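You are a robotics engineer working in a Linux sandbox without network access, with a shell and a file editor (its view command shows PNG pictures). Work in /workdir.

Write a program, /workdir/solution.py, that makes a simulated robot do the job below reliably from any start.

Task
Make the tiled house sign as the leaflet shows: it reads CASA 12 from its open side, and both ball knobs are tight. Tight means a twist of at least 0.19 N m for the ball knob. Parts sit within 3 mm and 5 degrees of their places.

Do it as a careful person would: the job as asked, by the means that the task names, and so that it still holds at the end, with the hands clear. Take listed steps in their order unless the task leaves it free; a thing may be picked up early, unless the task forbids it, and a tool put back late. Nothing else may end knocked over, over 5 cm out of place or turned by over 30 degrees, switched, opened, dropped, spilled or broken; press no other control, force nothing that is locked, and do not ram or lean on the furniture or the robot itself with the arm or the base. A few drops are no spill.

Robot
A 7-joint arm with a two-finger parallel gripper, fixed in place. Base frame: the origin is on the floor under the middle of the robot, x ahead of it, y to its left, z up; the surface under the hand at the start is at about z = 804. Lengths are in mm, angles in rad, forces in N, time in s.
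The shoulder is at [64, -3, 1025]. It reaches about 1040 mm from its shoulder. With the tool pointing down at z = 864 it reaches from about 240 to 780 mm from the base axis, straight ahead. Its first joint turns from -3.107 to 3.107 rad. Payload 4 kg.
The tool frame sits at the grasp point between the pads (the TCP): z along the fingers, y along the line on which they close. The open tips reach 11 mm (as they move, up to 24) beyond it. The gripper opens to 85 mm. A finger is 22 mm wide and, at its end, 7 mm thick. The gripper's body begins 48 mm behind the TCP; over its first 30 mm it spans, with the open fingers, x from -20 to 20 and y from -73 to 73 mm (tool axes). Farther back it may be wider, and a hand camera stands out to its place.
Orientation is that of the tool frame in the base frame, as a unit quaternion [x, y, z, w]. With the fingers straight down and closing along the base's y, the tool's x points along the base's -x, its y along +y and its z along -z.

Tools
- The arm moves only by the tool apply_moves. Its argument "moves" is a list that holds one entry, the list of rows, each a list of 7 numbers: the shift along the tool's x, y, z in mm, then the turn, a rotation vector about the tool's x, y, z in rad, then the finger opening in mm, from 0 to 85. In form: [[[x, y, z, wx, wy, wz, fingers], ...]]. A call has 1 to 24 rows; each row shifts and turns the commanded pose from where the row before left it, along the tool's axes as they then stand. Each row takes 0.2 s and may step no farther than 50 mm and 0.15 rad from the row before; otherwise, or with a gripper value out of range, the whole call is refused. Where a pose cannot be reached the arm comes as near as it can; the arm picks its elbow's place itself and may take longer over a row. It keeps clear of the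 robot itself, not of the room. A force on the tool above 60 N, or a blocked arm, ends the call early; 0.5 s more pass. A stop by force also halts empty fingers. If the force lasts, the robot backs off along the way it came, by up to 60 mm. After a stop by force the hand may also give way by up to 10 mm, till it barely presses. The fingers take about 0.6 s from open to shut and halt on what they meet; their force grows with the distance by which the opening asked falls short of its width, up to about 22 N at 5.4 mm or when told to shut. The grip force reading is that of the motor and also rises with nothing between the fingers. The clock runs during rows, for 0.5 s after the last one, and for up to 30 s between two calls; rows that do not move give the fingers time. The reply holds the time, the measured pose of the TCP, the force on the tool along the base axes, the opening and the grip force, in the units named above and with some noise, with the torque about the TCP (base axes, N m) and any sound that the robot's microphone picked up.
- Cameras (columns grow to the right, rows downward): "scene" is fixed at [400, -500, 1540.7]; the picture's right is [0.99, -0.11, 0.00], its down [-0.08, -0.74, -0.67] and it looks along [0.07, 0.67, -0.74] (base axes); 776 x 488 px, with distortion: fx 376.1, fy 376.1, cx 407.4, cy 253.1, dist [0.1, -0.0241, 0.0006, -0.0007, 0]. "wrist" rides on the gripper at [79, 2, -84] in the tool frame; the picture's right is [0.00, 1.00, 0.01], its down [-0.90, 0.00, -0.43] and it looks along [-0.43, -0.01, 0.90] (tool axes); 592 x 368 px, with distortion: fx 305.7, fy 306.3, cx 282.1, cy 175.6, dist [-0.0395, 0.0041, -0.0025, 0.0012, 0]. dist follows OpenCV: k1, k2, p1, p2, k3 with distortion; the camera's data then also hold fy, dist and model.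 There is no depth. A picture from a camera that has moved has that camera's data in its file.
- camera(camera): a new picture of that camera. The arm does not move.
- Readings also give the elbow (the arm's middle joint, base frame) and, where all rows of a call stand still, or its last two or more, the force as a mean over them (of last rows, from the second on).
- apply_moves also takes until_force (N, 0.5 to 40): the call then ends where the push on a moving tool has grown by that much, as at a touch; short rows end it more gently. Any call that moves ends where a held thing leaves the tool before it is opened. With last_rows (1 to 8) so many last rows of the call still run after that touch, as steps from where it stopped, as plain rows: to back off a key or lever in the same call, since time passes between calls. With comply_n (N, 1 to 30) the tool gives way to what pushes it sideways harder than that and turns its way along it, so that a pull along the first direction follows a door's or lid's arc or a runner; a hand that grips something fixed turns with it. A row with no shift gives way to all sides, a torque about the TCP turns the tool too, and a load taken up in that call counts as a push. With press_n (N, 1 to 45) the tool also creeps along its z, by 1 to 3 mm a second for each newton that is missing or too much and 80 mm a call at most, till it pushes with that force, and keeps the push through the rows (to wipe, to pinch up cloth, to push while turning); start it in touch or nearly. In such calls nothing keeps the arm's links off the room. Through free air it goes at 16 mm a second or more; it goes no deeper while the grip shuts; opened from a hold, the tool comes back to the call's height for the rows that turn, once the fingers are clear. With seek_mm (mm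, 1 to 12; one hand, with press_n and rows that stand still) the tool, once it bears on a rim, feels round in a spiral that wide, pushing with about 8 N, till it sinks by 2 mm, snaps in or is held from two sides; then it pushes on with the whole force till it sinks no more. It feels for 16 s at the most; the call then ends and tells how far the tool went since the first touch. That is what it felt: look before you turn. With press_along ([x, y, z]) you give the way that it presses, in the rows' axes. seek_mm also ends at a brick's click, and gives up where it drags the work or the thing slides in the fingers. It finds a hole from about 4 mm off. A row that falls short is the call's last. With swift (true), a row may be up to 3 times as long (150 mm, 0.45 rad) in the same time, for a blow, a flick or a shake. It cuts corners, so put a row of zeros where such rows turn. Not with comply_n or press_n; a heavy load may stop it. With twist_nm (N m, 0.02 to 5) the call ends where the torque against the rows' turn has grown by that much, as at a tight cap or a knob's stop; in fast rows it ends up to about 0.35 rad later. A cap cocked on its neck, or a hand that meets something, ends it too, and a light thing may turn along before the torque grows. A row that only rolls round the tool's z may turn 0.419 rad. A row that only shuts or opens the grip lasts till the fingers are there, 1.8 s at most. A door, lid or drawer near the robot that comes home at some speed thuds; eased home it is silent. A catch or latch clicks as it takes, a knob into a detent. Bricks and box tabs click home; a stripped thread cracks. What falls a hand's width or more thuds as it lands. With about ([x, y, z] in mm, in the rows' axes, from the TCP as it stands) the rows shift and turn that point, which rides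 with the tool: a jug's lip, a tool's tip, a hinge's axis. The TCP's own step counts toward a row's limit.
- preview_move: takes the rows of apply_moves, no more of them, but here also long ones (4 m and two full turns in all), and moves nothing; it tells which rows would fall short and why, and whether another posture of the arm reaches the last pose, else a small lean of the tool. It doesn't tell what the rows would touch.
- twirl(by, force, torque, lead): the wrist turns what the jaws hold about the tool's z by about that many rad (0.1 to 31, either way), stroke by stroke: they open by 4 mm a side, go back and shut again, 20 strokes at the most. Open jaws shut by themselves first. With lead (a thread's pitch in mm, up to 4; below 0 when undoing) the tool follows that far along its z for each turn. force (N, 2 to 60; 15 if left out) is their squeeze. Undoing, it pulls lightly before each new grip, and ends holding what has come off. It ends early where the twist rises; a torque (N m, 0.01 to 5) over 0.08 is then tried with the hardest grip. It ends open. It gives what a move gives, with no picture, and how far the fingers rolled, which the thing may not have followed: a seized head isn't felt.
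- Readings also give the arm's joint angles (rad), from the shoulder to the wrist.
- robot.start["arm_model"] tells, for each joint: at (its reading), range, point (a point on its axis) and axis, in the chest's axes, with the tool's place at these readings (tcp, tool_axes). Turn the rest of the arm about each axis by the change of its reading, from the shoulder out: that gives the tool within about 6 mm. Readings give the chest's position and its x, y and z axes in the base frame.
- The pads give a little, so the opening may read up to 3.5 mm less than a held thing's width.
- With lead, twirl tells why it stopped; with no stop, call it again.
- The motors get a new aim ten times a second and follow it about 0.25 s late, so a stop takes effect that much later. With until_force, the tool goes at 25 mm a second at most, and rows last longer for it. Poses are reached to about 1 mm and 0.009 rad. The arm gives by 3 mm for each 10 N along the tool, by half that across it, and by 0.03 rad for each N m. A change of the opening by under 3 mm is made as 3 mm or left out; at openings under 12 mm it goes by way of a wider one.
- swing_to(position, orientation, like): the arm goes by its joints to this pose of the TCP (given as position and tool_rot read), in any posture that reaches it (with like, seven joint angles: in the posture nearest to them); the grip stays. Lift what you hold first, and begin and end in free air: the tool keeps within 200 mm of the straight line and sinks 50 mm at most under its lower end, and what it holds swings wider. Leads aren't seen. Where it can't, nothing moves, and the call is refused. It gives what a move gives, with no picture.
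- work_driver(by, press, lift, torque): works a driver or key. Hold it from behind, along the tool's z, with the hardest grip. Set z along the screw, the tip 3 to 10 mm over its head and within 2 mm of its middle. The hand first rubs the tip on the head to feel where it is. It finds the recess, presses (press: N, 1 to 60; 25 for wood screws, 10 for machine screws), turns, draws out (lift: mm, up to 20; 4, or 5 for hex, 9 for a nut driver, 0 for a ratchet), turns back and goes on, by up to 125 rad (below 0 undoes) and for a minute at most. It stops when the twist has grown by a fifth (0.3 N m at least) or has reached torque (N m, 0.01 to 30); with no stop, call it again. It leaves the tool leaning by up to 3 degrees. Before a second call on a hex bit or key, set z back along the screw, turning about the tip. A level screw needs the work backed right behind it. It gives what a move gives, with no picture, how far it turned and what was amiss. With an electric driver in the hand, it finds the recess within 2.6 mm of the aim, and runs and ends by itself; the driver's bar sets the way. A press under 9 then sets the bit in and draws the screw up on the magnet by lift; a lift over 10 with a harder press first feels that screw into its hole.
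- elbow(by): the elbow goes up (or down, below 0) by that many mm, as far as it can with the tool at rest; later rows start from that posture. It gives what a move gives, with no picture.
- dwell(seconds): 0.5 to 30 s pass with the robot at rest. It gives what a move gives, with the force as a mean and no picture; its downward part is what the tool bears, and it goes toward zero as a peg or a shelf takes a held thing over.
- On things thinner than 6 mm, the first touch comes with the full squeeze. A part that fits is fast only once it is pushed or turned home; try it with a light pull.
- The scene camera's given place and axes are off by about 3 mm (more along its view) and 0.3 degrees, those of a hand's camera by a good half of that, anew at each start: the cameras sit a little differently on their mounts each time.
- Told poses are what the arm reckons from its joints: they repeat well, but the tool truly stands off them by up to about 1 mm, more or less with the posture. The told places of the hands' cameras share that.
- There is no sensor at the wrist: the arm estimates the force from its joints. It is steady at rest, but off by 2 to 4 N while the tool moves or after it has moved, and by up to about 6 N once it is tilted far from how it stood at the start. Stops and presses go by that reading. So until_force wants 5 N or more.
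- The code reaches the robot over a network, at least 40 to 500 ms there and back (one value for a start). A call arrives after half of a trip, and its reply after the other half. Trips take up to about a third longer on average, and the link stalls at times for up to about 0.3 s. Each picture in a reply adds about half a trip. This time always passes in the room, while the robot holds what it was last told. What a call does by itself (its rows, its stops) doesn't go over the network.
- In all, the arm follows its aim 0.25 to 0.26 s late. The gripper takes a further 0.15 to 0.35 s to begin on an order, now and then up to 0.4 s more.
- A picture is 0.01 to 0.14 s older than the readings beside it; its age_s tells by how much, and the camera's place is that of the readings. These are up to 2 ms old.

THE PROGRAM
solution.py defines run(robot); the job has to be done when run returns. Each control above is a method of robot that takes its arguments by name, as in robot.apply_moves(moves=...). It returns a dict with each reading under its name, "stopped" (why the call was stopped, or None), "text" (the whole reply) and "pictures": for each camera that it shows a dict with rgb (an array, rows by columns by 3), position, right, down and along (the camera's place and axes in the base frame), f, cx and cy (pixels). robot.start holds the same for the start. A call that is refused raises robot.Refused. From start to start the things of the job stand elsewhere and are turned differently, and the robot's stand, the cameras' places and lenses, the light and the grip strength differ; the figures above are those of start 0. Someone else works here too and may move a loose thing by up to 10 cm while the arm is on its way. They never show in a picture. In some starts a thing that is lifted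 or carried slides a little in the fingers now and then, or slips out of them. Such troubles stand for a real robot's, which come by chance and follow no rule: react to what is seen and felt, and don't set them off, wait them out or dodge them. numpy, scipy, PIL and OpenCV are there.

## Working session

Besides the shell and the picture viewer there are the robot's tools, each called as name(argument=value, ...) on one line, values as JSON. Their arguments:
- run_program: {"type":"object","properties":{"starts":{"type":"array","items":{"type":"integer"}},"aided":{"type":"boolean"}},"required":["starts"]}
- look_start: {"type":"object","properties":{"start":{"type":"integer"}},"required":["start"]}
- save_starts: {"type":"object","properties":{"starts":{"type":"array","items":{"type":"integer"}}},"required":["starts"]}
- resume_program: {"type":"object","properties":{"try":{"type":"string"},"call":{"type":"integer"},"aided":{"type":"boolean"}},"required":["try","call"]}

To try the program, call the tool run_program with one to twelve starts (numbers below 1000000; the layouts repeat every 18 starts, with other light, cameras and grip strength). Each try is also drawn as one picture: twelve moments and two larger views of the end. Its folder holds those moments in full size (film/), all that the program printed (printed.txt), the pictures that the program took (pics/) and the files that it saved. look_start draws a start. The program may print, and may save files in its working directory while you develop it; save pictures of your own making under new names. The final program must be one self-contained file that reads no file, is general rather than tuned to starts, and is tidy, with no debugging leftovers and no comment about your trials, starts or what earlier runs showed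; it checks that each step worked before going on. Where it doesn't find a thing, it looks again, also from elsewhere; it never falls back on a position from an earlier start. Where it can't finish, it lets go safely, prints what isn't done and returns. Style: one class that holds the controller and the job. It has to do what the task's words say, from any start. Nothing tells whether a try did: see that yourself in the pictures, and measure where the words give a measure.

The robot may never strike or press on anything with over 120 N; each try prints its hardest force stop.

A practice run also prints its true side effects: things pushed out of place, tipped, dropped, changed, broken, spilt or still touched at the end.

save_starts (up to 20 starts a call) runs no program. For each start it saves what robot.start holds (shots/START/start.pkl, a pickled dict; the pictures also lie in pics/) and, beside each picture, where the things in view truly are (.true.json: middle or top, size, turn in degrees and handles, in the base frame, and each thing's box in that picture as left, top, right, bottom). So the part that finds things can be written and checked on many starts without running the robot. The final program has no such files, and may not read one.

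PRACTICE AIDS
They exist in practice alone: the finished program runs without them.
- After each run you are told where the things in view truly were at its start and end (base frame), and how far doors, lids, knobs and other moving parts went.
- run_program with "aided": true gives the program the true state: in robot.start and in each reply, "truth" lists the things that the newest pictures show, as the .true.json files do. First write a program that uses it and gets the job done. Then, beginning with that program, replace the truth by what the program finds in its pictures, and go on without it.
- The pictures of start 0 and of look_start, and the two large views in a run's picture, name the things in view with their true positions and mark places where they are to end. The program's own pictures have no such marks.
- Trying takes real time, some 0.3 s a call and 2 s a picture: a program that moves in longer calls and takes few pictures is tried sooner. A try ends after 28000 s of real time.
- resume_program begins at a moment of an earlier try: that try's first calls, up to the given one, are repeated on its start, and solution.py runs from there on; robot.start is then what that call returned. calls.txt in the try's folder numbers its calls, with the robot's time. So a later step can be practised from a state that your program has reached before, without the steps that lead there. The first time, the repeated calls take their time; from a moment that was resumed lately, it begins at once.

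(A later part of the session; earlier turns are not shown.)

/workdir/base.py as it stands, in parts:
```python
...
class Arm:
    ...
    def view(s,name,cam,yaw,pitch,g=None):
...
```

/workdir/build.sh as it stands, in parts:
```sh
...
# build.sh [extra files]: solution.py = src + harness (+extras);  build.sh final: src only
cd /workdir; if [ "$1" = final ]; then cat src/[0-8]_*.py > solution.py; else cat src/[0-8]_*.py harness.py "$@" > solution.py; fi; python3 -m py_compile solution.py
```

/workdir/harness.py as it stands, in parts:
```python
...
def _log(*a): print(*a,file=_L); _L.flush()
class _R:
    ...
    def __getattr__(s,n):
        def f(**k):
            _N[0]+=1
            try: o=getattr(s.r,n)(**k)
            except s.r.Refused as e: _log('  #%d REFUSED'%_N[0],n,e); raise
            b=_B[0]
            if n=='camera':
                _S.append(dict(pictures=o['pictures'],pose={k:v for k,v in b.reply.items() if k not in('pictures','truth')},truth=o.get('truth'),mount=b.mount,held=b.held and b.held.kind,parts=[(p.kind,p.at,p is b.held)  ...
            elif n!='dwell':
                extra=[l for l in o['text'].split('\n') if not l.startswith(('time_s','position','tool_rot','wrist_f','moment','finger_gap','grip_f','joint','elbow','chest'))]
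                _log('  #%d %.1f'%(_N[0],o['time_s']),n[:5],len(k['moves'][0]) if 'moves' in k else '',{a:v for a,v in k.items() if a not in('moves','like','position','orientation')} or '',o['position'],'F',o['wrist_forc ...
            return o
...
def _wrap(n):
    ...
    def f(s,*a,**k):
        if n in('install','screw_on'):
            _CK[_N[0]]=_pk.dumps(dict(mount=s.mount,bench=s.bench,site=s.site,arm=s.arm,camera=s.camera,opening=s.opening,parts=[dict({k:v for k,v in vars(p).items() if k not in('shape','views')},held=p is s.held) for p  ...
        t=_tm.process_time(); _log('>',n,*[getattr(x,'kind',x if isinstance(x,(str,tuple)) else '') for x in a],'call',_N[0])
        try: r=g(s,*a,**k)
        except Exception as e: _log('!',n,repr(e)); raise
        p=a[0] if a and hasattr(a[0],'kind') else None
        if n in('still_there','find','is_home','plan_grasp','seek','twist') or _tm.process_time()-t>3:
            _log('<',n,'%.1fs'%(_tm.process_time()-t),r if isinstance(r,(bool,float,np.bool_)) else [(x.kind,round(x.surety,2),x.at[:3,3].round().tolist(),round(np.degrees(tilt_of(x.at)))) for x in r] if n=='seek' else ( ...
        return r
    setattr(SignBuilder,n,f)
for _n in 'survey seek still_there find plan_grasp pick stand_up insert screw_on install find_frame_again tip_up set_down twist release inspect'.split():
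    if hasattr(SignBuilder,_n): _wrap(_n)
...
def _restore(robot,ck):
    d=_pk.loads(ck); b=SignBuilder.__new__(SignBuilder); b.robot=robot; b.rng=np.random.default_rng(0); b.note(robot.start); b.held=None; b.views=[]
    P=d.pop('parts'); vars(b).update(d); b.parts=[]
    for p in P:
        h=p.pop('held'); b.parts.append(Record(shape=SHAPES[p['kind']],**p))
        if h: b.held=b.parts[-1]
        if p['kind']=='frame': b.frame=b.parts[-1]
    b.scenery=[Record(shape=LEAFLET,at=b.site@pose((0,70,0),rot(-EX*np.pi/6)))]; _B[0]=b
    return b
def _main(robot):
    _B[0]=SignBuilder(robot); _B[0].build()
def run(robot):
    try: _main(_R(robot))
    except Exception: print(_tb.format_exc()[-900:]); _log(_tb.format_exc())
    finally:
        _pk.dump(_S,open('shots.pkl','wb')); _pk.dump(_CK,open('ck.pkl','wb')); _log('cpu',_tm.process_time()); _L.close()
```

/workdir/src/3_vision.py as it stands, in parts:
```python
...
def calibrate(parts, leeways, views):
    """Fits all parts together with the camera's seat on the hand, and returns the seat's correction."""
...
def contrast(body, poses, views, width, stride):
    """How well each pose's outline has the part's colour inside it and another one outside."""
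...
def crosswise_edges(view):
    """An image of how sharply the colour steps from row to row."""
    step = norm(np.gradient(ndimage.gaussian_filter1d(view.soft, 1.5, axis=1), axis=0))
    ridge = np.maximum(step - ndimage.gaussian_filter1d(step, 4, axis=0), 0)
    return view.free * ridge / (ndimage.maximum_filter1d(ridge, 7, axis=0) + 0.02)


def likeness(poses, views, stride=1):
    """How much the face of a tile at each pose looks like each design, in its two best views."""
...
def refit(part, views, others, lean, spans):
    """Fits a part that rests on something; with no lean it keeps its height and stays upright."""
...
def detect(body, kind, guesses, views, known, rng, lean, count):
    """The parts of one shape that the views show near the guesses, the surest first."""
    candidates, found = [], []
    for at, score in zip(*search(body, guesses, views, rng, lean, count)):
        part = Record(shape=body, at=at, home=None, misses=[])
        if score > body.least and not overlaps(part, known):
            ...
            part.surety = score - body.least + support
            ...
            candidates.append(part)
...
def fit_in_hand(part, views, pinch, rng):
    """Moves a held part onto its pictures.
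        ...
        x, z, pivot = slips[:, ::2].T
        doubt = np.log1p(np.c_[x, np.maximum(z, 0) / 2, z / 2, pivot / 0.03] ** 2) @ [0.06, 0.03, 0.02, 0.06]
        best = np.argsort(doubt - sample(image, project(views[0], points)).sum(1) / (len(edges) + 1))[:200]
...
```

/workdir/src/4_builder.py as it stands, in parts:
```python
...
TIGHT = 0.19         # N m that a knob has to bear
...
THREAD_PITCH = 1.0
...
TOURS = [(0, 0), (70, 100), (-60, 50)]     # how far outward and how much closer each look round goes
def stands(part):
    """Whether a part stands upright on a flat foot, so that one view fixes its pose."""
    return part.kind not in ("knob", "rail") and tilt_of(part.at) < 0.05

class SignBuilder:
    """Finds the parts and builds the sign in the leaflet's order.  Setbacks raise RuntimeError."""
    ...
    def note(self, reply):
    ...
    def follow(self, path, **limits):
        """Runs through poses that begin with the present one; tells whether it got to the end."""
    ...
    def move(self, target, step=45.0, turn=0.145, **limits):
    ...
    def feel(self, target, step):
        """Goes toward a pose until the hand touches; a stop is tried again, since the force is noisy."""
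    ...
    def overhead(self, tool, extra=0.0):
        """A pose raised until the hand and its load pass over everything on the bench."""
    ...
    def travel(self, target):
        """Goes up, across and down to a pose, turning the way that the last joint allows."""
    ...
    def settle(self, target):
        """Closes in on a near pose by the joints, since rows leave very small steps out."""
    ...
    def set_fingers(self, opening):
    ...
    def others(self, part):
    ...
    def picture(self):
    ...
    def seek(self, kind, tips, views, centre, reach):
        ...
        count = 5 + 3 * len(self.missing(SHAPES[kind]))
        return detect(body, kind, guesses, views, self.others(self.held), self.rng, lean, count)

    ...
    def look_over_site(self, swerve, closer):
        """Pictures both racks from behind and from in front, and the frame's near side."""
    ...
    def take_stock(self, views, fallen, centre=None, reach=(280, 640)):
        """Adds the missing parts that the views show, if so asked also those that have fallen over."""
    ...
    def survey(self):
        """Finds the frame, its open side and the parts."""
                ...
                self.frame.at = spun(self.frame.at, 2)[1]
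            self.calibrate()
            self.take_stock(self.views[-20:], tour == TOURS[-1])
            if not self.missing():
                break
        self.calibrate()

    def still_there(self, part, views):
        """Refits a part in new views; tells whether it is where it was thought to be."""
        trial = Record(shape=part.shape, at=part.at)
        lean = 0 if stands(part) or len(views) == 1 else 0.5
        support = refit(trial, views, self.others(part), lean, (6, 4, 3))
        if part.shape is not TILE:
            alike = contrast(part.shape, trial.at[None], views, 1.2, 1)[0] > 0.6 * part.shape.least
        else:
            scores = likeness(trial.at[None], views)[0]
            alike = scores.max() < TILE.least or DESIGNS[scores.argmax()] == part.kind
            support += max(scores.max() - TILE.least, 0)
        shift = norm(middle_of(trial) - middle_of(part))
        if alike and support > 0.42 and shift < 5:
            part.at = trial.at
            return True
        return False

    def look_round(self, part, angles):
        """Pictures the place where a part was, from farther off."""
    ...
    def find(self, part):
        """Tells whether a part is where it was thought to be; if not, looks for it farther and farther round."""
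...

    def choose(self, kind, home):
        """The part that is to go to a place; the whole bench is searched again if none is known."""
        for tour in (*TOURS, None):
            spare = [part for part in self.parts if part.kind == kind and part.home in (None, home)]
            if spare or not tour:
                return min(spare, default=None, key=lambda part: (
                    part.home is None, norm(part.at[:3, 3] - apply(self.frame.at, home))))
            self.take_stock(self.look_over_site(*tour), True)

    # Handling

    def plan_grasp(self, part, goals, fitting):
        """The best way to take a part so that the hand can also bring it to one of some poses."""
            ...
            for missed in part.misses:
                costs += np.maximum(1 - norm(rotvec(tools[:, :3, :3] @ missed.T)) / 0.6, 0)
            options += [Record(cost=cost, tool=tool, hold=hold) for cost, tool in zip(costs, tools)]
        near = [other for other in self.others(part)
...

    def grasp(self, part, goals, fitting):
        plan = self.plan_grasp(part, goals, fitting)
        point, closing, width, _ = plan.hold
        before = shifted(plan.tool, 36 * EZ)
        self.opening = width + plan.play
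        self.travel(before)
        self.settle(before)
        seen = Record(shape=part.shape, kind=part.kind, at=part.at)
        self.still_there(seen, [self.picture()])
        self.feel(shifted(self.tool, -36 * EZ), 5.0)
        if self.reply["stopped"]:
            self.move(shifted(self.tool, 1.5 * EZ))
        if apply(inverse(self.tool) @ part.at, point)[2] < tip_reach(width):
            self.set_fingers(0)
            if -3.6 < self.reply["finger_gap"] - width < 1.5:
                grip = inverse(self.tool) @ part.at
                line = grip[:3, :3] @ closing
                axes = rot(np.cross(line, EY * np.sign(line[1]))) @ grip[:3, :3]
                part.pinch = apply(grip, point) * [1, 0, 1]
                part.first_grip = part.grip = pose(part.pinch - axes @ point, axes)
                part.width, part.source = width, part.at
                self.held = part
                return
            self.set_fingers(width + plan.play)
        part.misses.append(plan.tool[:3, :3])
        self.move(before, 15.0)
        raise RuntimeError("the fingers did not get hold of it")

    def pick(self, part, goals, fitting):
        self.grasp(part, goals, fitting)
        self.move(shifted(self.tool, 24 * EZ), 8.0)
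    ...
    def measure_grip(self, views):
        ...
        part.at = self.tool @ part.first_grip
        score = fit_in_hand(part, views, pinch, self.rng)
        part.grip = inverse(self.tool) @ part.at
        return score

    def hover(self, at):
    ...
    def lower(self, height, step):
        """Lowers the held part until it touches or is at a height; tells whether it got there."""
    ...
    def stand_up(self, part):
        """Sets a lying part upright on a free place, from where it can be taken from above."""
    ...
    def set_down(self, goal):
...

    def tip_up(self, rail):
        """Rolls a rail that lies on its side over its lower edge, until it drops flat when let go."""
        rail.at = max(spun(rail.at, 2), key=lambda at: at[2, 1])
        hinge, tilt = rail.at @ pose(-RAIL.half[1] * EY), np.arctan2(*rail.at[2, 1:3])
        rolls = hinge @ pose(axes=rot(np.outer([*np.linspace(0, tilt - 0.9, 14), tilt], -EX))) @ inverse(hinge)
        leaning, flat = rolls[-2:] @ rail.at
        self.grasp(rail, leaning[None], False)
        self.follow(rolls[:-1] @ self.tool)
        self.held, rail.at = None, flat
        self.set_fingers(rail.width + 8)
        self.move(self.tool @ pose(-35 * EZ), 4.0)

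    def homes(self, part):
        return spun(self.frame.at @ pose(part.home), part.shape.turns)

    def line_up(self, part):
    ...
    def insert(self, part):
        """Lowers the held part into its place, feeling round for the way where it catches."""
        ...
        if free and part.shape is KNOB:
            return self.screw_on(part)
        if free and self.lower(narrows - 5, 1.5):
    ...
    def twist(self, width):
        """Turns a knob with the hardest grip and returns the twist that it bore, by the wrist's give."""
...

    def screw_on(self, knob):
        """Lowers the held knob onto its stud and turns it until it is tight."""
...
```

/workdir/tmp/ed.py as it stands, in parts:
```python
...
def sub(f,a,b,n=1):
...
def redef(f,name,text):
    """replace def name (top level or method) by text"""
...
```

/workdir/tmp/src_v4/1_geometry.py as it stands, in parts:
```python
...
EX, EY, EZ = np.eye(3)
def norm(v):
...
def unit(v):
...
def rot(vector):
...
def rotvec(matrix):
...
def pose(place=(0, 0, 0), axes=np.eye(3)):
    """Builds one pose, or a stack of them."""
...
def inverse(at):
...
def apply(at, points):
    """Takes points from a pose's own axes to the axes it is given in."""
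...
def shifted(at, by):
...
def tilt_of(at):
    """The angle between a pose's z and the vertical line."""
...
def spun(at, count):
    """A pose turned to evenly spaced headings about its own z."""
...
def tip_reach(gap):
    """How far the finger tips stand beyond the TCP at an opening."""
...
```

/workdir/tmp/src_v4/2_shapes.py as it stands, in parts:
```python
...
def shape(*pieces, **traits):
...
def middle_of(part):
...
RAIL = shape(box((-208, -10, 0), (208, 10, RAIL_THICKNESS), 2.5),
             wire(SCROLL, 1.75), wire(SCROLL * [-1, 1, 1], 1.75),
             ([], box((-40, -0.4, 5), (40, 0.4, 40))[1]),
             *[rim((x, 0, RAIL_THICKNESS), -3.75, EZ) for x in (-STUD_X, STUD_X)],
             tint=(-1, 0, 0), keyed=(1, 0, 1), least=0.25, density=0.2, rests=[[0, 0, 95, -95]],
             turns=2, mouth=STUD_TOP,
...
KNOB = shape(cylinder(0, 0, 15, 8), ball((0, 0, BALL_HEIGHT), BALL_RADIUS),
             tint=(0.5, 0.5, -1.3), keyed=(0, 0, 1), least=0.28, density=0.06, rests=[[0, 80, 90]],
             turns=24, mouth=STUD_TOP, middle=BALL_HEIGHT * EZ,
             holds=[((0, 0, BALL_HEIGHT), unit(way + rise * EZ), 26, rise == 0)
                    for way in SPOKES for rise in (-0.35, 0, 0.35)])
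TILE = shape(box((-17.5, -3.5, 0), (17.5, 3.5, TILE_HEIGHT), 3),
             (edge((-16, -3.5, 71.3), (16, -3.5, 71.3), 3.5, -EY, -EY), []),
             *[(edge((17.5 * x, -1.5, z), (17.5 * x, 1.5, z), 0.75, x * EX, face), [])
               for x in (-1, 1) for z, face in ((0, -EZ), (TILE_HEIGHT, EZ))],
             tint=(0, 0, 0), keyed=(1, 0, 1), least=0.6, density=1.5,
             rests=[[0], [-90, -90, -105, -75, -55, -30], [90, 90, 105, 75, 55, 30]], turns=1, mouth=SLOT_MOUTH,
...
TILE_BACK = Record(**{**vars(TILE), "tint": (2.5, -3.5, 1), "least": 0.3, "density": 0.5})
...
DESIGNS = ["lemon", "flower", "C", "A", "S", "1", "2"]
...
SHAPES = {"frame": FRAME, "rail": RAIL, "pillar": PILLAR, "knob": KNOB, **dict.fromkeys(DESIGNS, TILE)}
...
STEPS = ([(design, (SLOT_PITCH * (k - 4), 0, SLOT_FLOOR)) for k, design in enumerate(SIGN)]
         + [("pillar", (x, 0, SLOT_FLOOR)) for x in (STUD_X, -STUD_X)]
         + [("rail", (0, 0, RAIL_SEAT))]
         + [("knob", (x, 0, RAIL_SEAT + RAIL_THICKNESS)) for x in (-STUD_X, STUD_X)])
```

View /workdir/tmp/m.png

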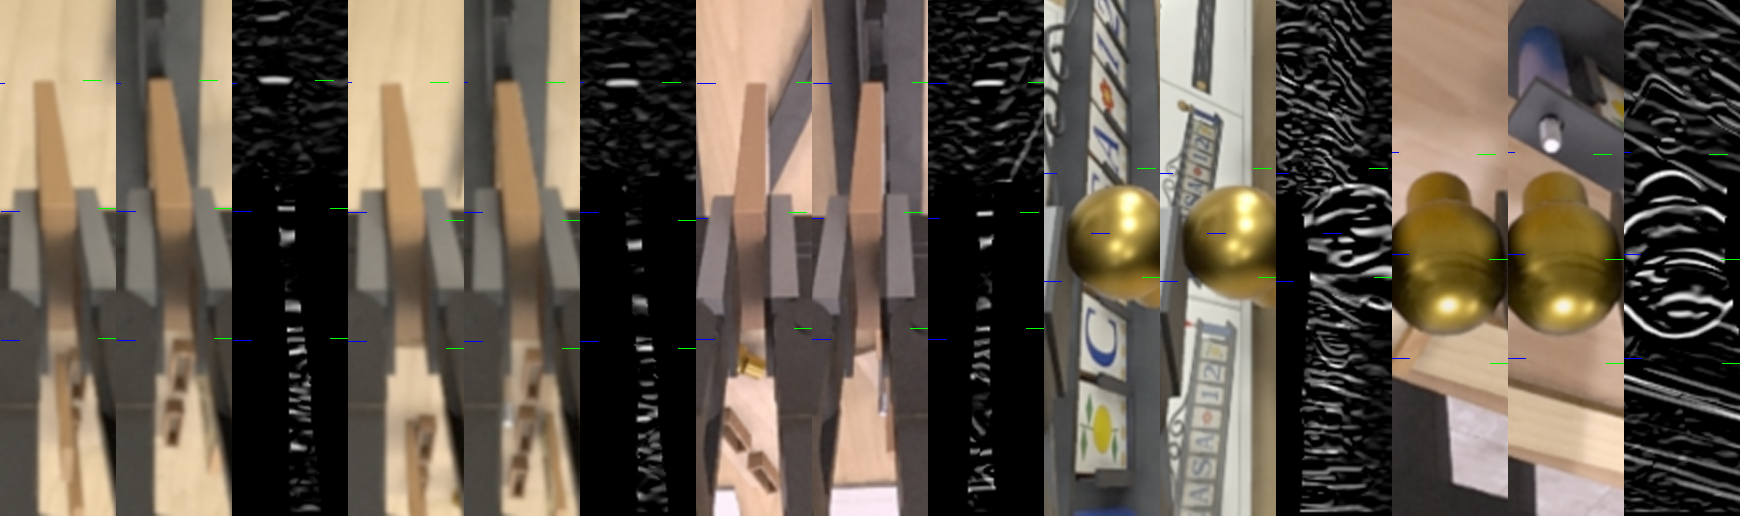

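```bash
cd /workdir && rm tmp/hand/015_start7_07[23].pkl; python3 - <<'E'
exec(open('tmp/ed.py').read())
sub(V,"return view.free * ridge /","return ridge /")
E
python3 tmp/htest.py | grep -v knob; sed -i 's/\[0.06, 0.03, 0.02, 0.06\]/[0.1, 0.03, 0.015, 0.1]/' src/3_vision.py;  python3 tmp/htest.py | grep -v knob
```

```text
022_start13_048 A 0.79 true-prior [-0.2 -0.4 -3.3] true-fit [ 0.8 -0.1 -3.6] tilt 0 0.0
022_start13_058 A 0.84 true-prior [-0.3  0.5 -0.4] true-fit [-0.   0.8 -2.3] tilt 0 0.6
022_start1_038 A 0.87 true-prior [ 0.5 -0.1 -2.4] true-fit [-1.  -0.1  2.3] tilt 0 0.6
022_start5_078 rail 0.73 true-prior [-1.2 -1.1  0.3] true-fit [-1.2 -0.3  0.3] tilt 3 1.2
95 [-0.26 -0.09 -0.04 -0.02] [0.6  0.39 1.05 0.87]
022_start13_048 A 0.79 true-prior [-0.2 -0.4 -3.3] true-fit [ 0.7 -0.1 -3.5] tilt 0 0.0
022_start13_058 A 0.84 true-prior [-0.3  0.5 -0.4] true-fit [ 0.   0.8 -2.4] tilt 0 0.6
022_start1_038 A 0.87 true-prior [ 0.5 -0.1 -2.4] true-fit [-1.  -0.1  2.3] tilt 0 0.6
022_start1_053 2 0.76 true-prior [ 3.1 -0.6  6.1] true-fit [ 1.3 -0.8 -3.1] tilt 0 2.4
022_start5_078 rail 0.73 true-prior [-1.2 -1.1  0.3] true-fit [-1.2 -0.3  0.3] tilt 3 1.2
95 [-0.16 -0.09 -0.19 -0.03] [0.57 0.4  1.06 0.9 ]
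```

```bash
cd /workdir && sed -i 's/\[0.1, 0.03, 0.015, 0.1\]/[0.06, 0.03, 0.02, 0.06]/' src/3_vision.py && python3 - <<'E'
exec(open('tmp/ed.py').read())
sub(V,"part = Record(shape=body, at=at, home=None, misses=[])","part = Record(shape=body, at=at, home=None, misses=[], named=body is not TILE_BACK, tight=False)")
sub(B,'''    return part.kind not in ("knob", "rail") and tilt_of(part.at) < 0.05''','''    return part.kind not in ("knob", "rail") and tilt_of(part.at) < 0.05 and not part.misses''')
redef(B,'still_there','''
    def still_there(self, part, views):
        """Refits a part in new views; tells whether it is where it was thought to be."""
        trial = Record(shape=part.shape, at=part.at)
        lean = 0 if stands(part) or len(views) == 1 else 0.5
        support = refit(trial, views, self.others(part), lean, (6, 4, 3))
        body = TILE_BACK if part.shape is TILE and trial.at[2, 1] > 0.3 else part.shape
        if body is TILE:
            scores = likeness(trial.at[None], views)[0]
            alike = DESIGNS[scores.argmax()] == part.kind if scores.max() > TILE.least else part.named
            support += max(scores.max() - TILE.least, 0)
        else:
            alike = contrast(body, trial.at[None], views, 1.2, 1)[0] > 0.6 * body.least
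        if not alike or support < 0.42 or norm(middle_of(trial) - middle_of(part)) > 5:
            return False
        part.at, part.named = trial.at, part.named or body is TILE
        return True
''')
sub(B,"return detect(body, kind, guesses, views, self.others(self.held), self.rng, lean, count)","known = self.others(self.held) + self.scenery\n        return detect(body, kind, guesses, views, known, self.rng, lean, count)")
redef(B,'grasp','''
    def grasp(self, part, goals, fitting):
        """Comes down on a part, after a last look at it, and shuts the fingers on it."""
        plan = self.plan_grasp(part, goals, fitting)
        point, closing, width, _ = plan.hold
        before, at = shifted(plan.tool, 36 * EZ), part.at
        self.opening = width + plan.play
        self.travel(before)
        self.settle(before)
        part.misses.append(plan)
        if len(part.misses) == 1 and not self.still_there(part, [self.picture()]):
            raise RuntimeError("it is not under the hand")
        self.feel(shifted(self.tool, -36 * EZ), 5.0)
        if self.reply["stopped"]:
            self.move(shifted(self.tool, 1.5 * EZ))
        if apply(inverse(self.tool) @ at, point)[2] < tip_reach(width):
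            self.set_fingers(0)
            if -3.6 < self.reply["finger_gap"] - width < 1.5:
                grip = inverse(self.tool) @ at
                line = grip[:3, :3] @ closing
                axes = rot(np.cross(line, EY * np.sign(line[1]))) @ grip[:3, :3]
                part.pinch = apply(grip, point) * [1, 0, 1]
                part.first_grip = part.grip = pose(part.pinch - axes @ point, axes)
                part.width, part.source, part.misses = width, at, []
                self.held = part
                return
            self.set_fingers(width + plan.play)
        self.move(before, 15.0)
        raise RuntimeError("the fingers did not get hold of it")
''')
sub(B,'''                costs += np.maximum(1 - norm(rotvec(tools[:, :3, :3] @ missed.T)) / 0.6, 0)
''','''                change = inverse(missed.tool) @ tools
                costs += 2 * np.maximum(1 - norm(rotvec(change[:, :3, :3]) * [1.5, 0.5, 1.5])
                                        - norm(np.subtract(hold[0], missed.hold[0])) / 20, 0)
''')
redef(B,'tip_up','''
    def tip_up(self, rail):
        """Rolls a rail that lies on its side until it drops flat, on the patch that it covered before."""
        rail.at = max(spun(rail.at, 2), key=lambda at: at[2, 1])
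        hinge, tilt = rail.at @ pose(-RAIL.half[1] * EY), np.arctan2(*rail.at[2, 1:3])
        angles = np.append(np.linspace(0, tilt - 0.9, 14), tilt)
        slides = np.outer(np.minimum(angles / angles[-2], 1), 28 * unit(rail.at[:3, 2] * [1, 1, 0]))
        rolls = shifted(hinge @ pose(axes=rot(np.outer(angles, -EX))) @ inverse(hinge), slides)
        leaning, flat = rolls[-2:] @ rail.at
        self.grasp(rail, leaning[None], False)
        self.follow(rolls[:-1] @ self.tool)
        self.held, rail.at = None, flat
        self.set_fingers(rail.width + 8)
        self.move(self.tool @ pose(-35 * EZ), 4.0)
''')
s=open(B).read(); i=s.index("    def screw_on(")
s=s[:i]+'''    def tighten(self, knob):
        """Turns a knob that is held on its stud until it is tight."""
        self.held, knob.at = None, self.homes(knob)[0]
        for _ in range(7):
            self.note(self.robot.twirl(by=31.0, force=15.0, torque=1.4 * TIGHT, lead=THREAD_PITCH))
            self.opening = knob.width + 12
            knob.tight = bool(self.reply["stopped"]) and self.twist(knob.width) >= TIGHT
            if knob.tight:
                break
        self.move(shifted(self.tool, 30 * EZ), 10.0)

    def is_home(self, part):
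        homes = self.homes(part)
        off = norm(middle_of(part) - apply(homes[0], part.shape.middle))
        turn = norm(rotvec(homes[:, :3, :3] @ part.at[:3, :3].T)).min()
        return off < 3 and (turn if part.shape.turns < 3 else tilt_of(part.at)) < 0.12

    # The steps

    def work_on(self, kind, home):
        """Does the next thing that brings a part nearer to a place; tells whether it is seen there."""
        part = self.held or self.choose(kind, home)
        part.home = home
        if not self.held:
            if not self.find(part):
                raise RuntimeError("it is no longer where it was")
            if self.is_home(part):
                if part.shape is not KNOB or part.tight:
                    return True
                self.grasp(part, self.homes(part), True)
                self.tighten(part)
                return False
            part.upset, part.tries = tilt_of(part.at) > 0.6 or not part.named, 0
            if not part.upset:
                self.pick(part, self.homes(part), True)
        part.tries += 1
        if part.tries > 3:
            self.set_down(part.source)
        elif not part.upset:
            self.insert(part)
        elif part.shape is RAIL:
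            self.tip_up(part)
        else:
            self.stand_up(part)
        return False

    def withdraw(self):
        """Puts down what is still held and takes the hand clear of the work."""
        if self.held:
            self.set_down(self.held.source)
        return self.move(self.overhead(self.tool, 60))

    def persist(self, name, attempts, action, *arguments):
        """Repeats an action through its setbacks until it tells that it is done."""
        for _ in range(attempts):
            try:
                if action(*arguments):
                    return True
            except (RuntimeError, self.robot.Refused) as setback:
                print(f"{name}: {setback}")
            except LookupError as loss:
                print(f"{name}: {loss}")
                break
        return False

    def build(self):
        steps = list(STEPS)
        if self.persist("survey", 3, self.survey):
            while steps and self.persist(steps[0][0], 20, self.work_on, *steps[0]):
                steps.pop(0)
        self.persist("withdrawal", 3, self.withdraw)
        print("Not done: " + ", ".join(kind for kind, _ in steps) if steps else "The sign is finished.")


def run(robot):
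    SignBuilder(robot).build()
'''
open(B,'w').write(s)
sub(B,'''            return self.screw_on(part)''','''            self.lower(narrows + 3, 1.5)
            return self.tighten(part)''')
sub(B,'''                break
        self.calibrate()
''','''                break
        self.calibrate()
        return True
''')
redef(B,'choose','''
    def choose(self, kind, home):
        """The part that is to go to a place; the whole bench is searched again if none is known."""
        for tour in (None, *TOURS):
            if tour:
                self.take_stock(self.look_over_site(*tour), True)
            spare = [part for part in self.parts if part.kind == kind and part.home in (None, home)]
            if spare:
                return min(spare, key=lambda part: (
                    part.home is None, norm(part.at[:3, 3] - apply(self.frame.at, home))))
        raise LookupError("it is nowhere to be seen")
''')
sub(B,'''        score = fit_in_hand(part, views, pinch, self.rng)
        part.grip = inverse(self.tool) @ part.at
        return score
''','''        fit_in_hand(part, views, pinch, self.rng)
        part.grip = inverse(self.tool) @ part.at
''')
H='harness.py'
sub(H,"if n in('install','screw_on'):","if n in('work_on','tighten','withdraw'):")
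sub(H,"screw_on install","tighten work_on withdraw")
sub(H,"if k not in('shape','views')},held","if k not in('shape','views')},misses=[],held")
sub(H,"b.parts.append(Record(shape=SHAPES[p['kind']],**p))","b.parts.append(Record(shape=SHAPES[p['kind']],**{'named':True,'tight':False,**p}))")
sub(H,"            _N[0]+=1\n","            _N[0]+=1\n            if n=='apply_moves': _meddle(_B[0],k)\n")
sub(H,"def _main(robot):","def _meddle(b,k): pass\ndef print(*a):\n    _log('PRINT',*a); _P.append(' '.join(map(str,a)))\n_P=[]\ndef _main(robot):")
sub(H,"    finally:\n","    finally:\n        __import__('builtins').print('; '.join('%s x%d'%(k[:(900 if 'Error' in k else 40)],v) for k,v in Counter(_P).items())[-900:])\n")
E
cat > tmp/b1.py <<'E'
def _main(robot):
    b=_restore(robot,_CKB); b.survey=lambda:True
    STEPS[:]=[(k,h) for k,h in STEPS if not any(p.home==h and b.is_home(p) for p in b.parts if p.home)]
    b.build()
E
cat > tmp/drop.py <<'E'

# injected drops: each part is let fall once, at a random row of its first carry
_D=dict(left=None,done=set(),rng=None)
def _meddle(b,k):
    if _D['rng'] is None: _D['rng']=np.random.default_rng(int(abs(b.robot.start['position'][1]*10)))
    if not b.held or b.held.home in _D['done'] or 'press_n' in k: return
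    if _D['left'] is None:
        _D['left']=int(_D['rng'].integers(2,13))
        if _D['rng'].random()>(.5 if b.held.shape is TILE else .7): _D['done'].add(b.held.home); _D['left']=None; return
    rows=k['moves'][0]
    if _D['left']>=len(rows): _D['left']-=len(rows); return
    j=_D['left']; rows+=[[0.]*7 for _ in range(max(0,j+7-len(rows)))]
    for r in rows[j:j+3]: r[6]=b.held.width+12.
    _log('DROP',b.held.kind,j); _D['done'].add(b.held.home); _D['left']=None
def _main(robot):
    b=_B[0]=SignBuilder(robot); b.survey()
    for st in STEPS:
        if not b.persist(st[0],10,b.work_on,*st): print('FAILED',st[0]); b.persist('w',2,b.withdraw)
        if len(_S)>300: break
E
./build.sh; grep -n "def pick" -A4 src/4_builder.py
```

```text
417:    def pick(self, part, goals, fitting):
418-        self.grasp(part, goals, fitting)
419-        self.move(shifted(self.tool, 24 * EZ), 8.0)
420-
421-    def release(self, play=12):
```

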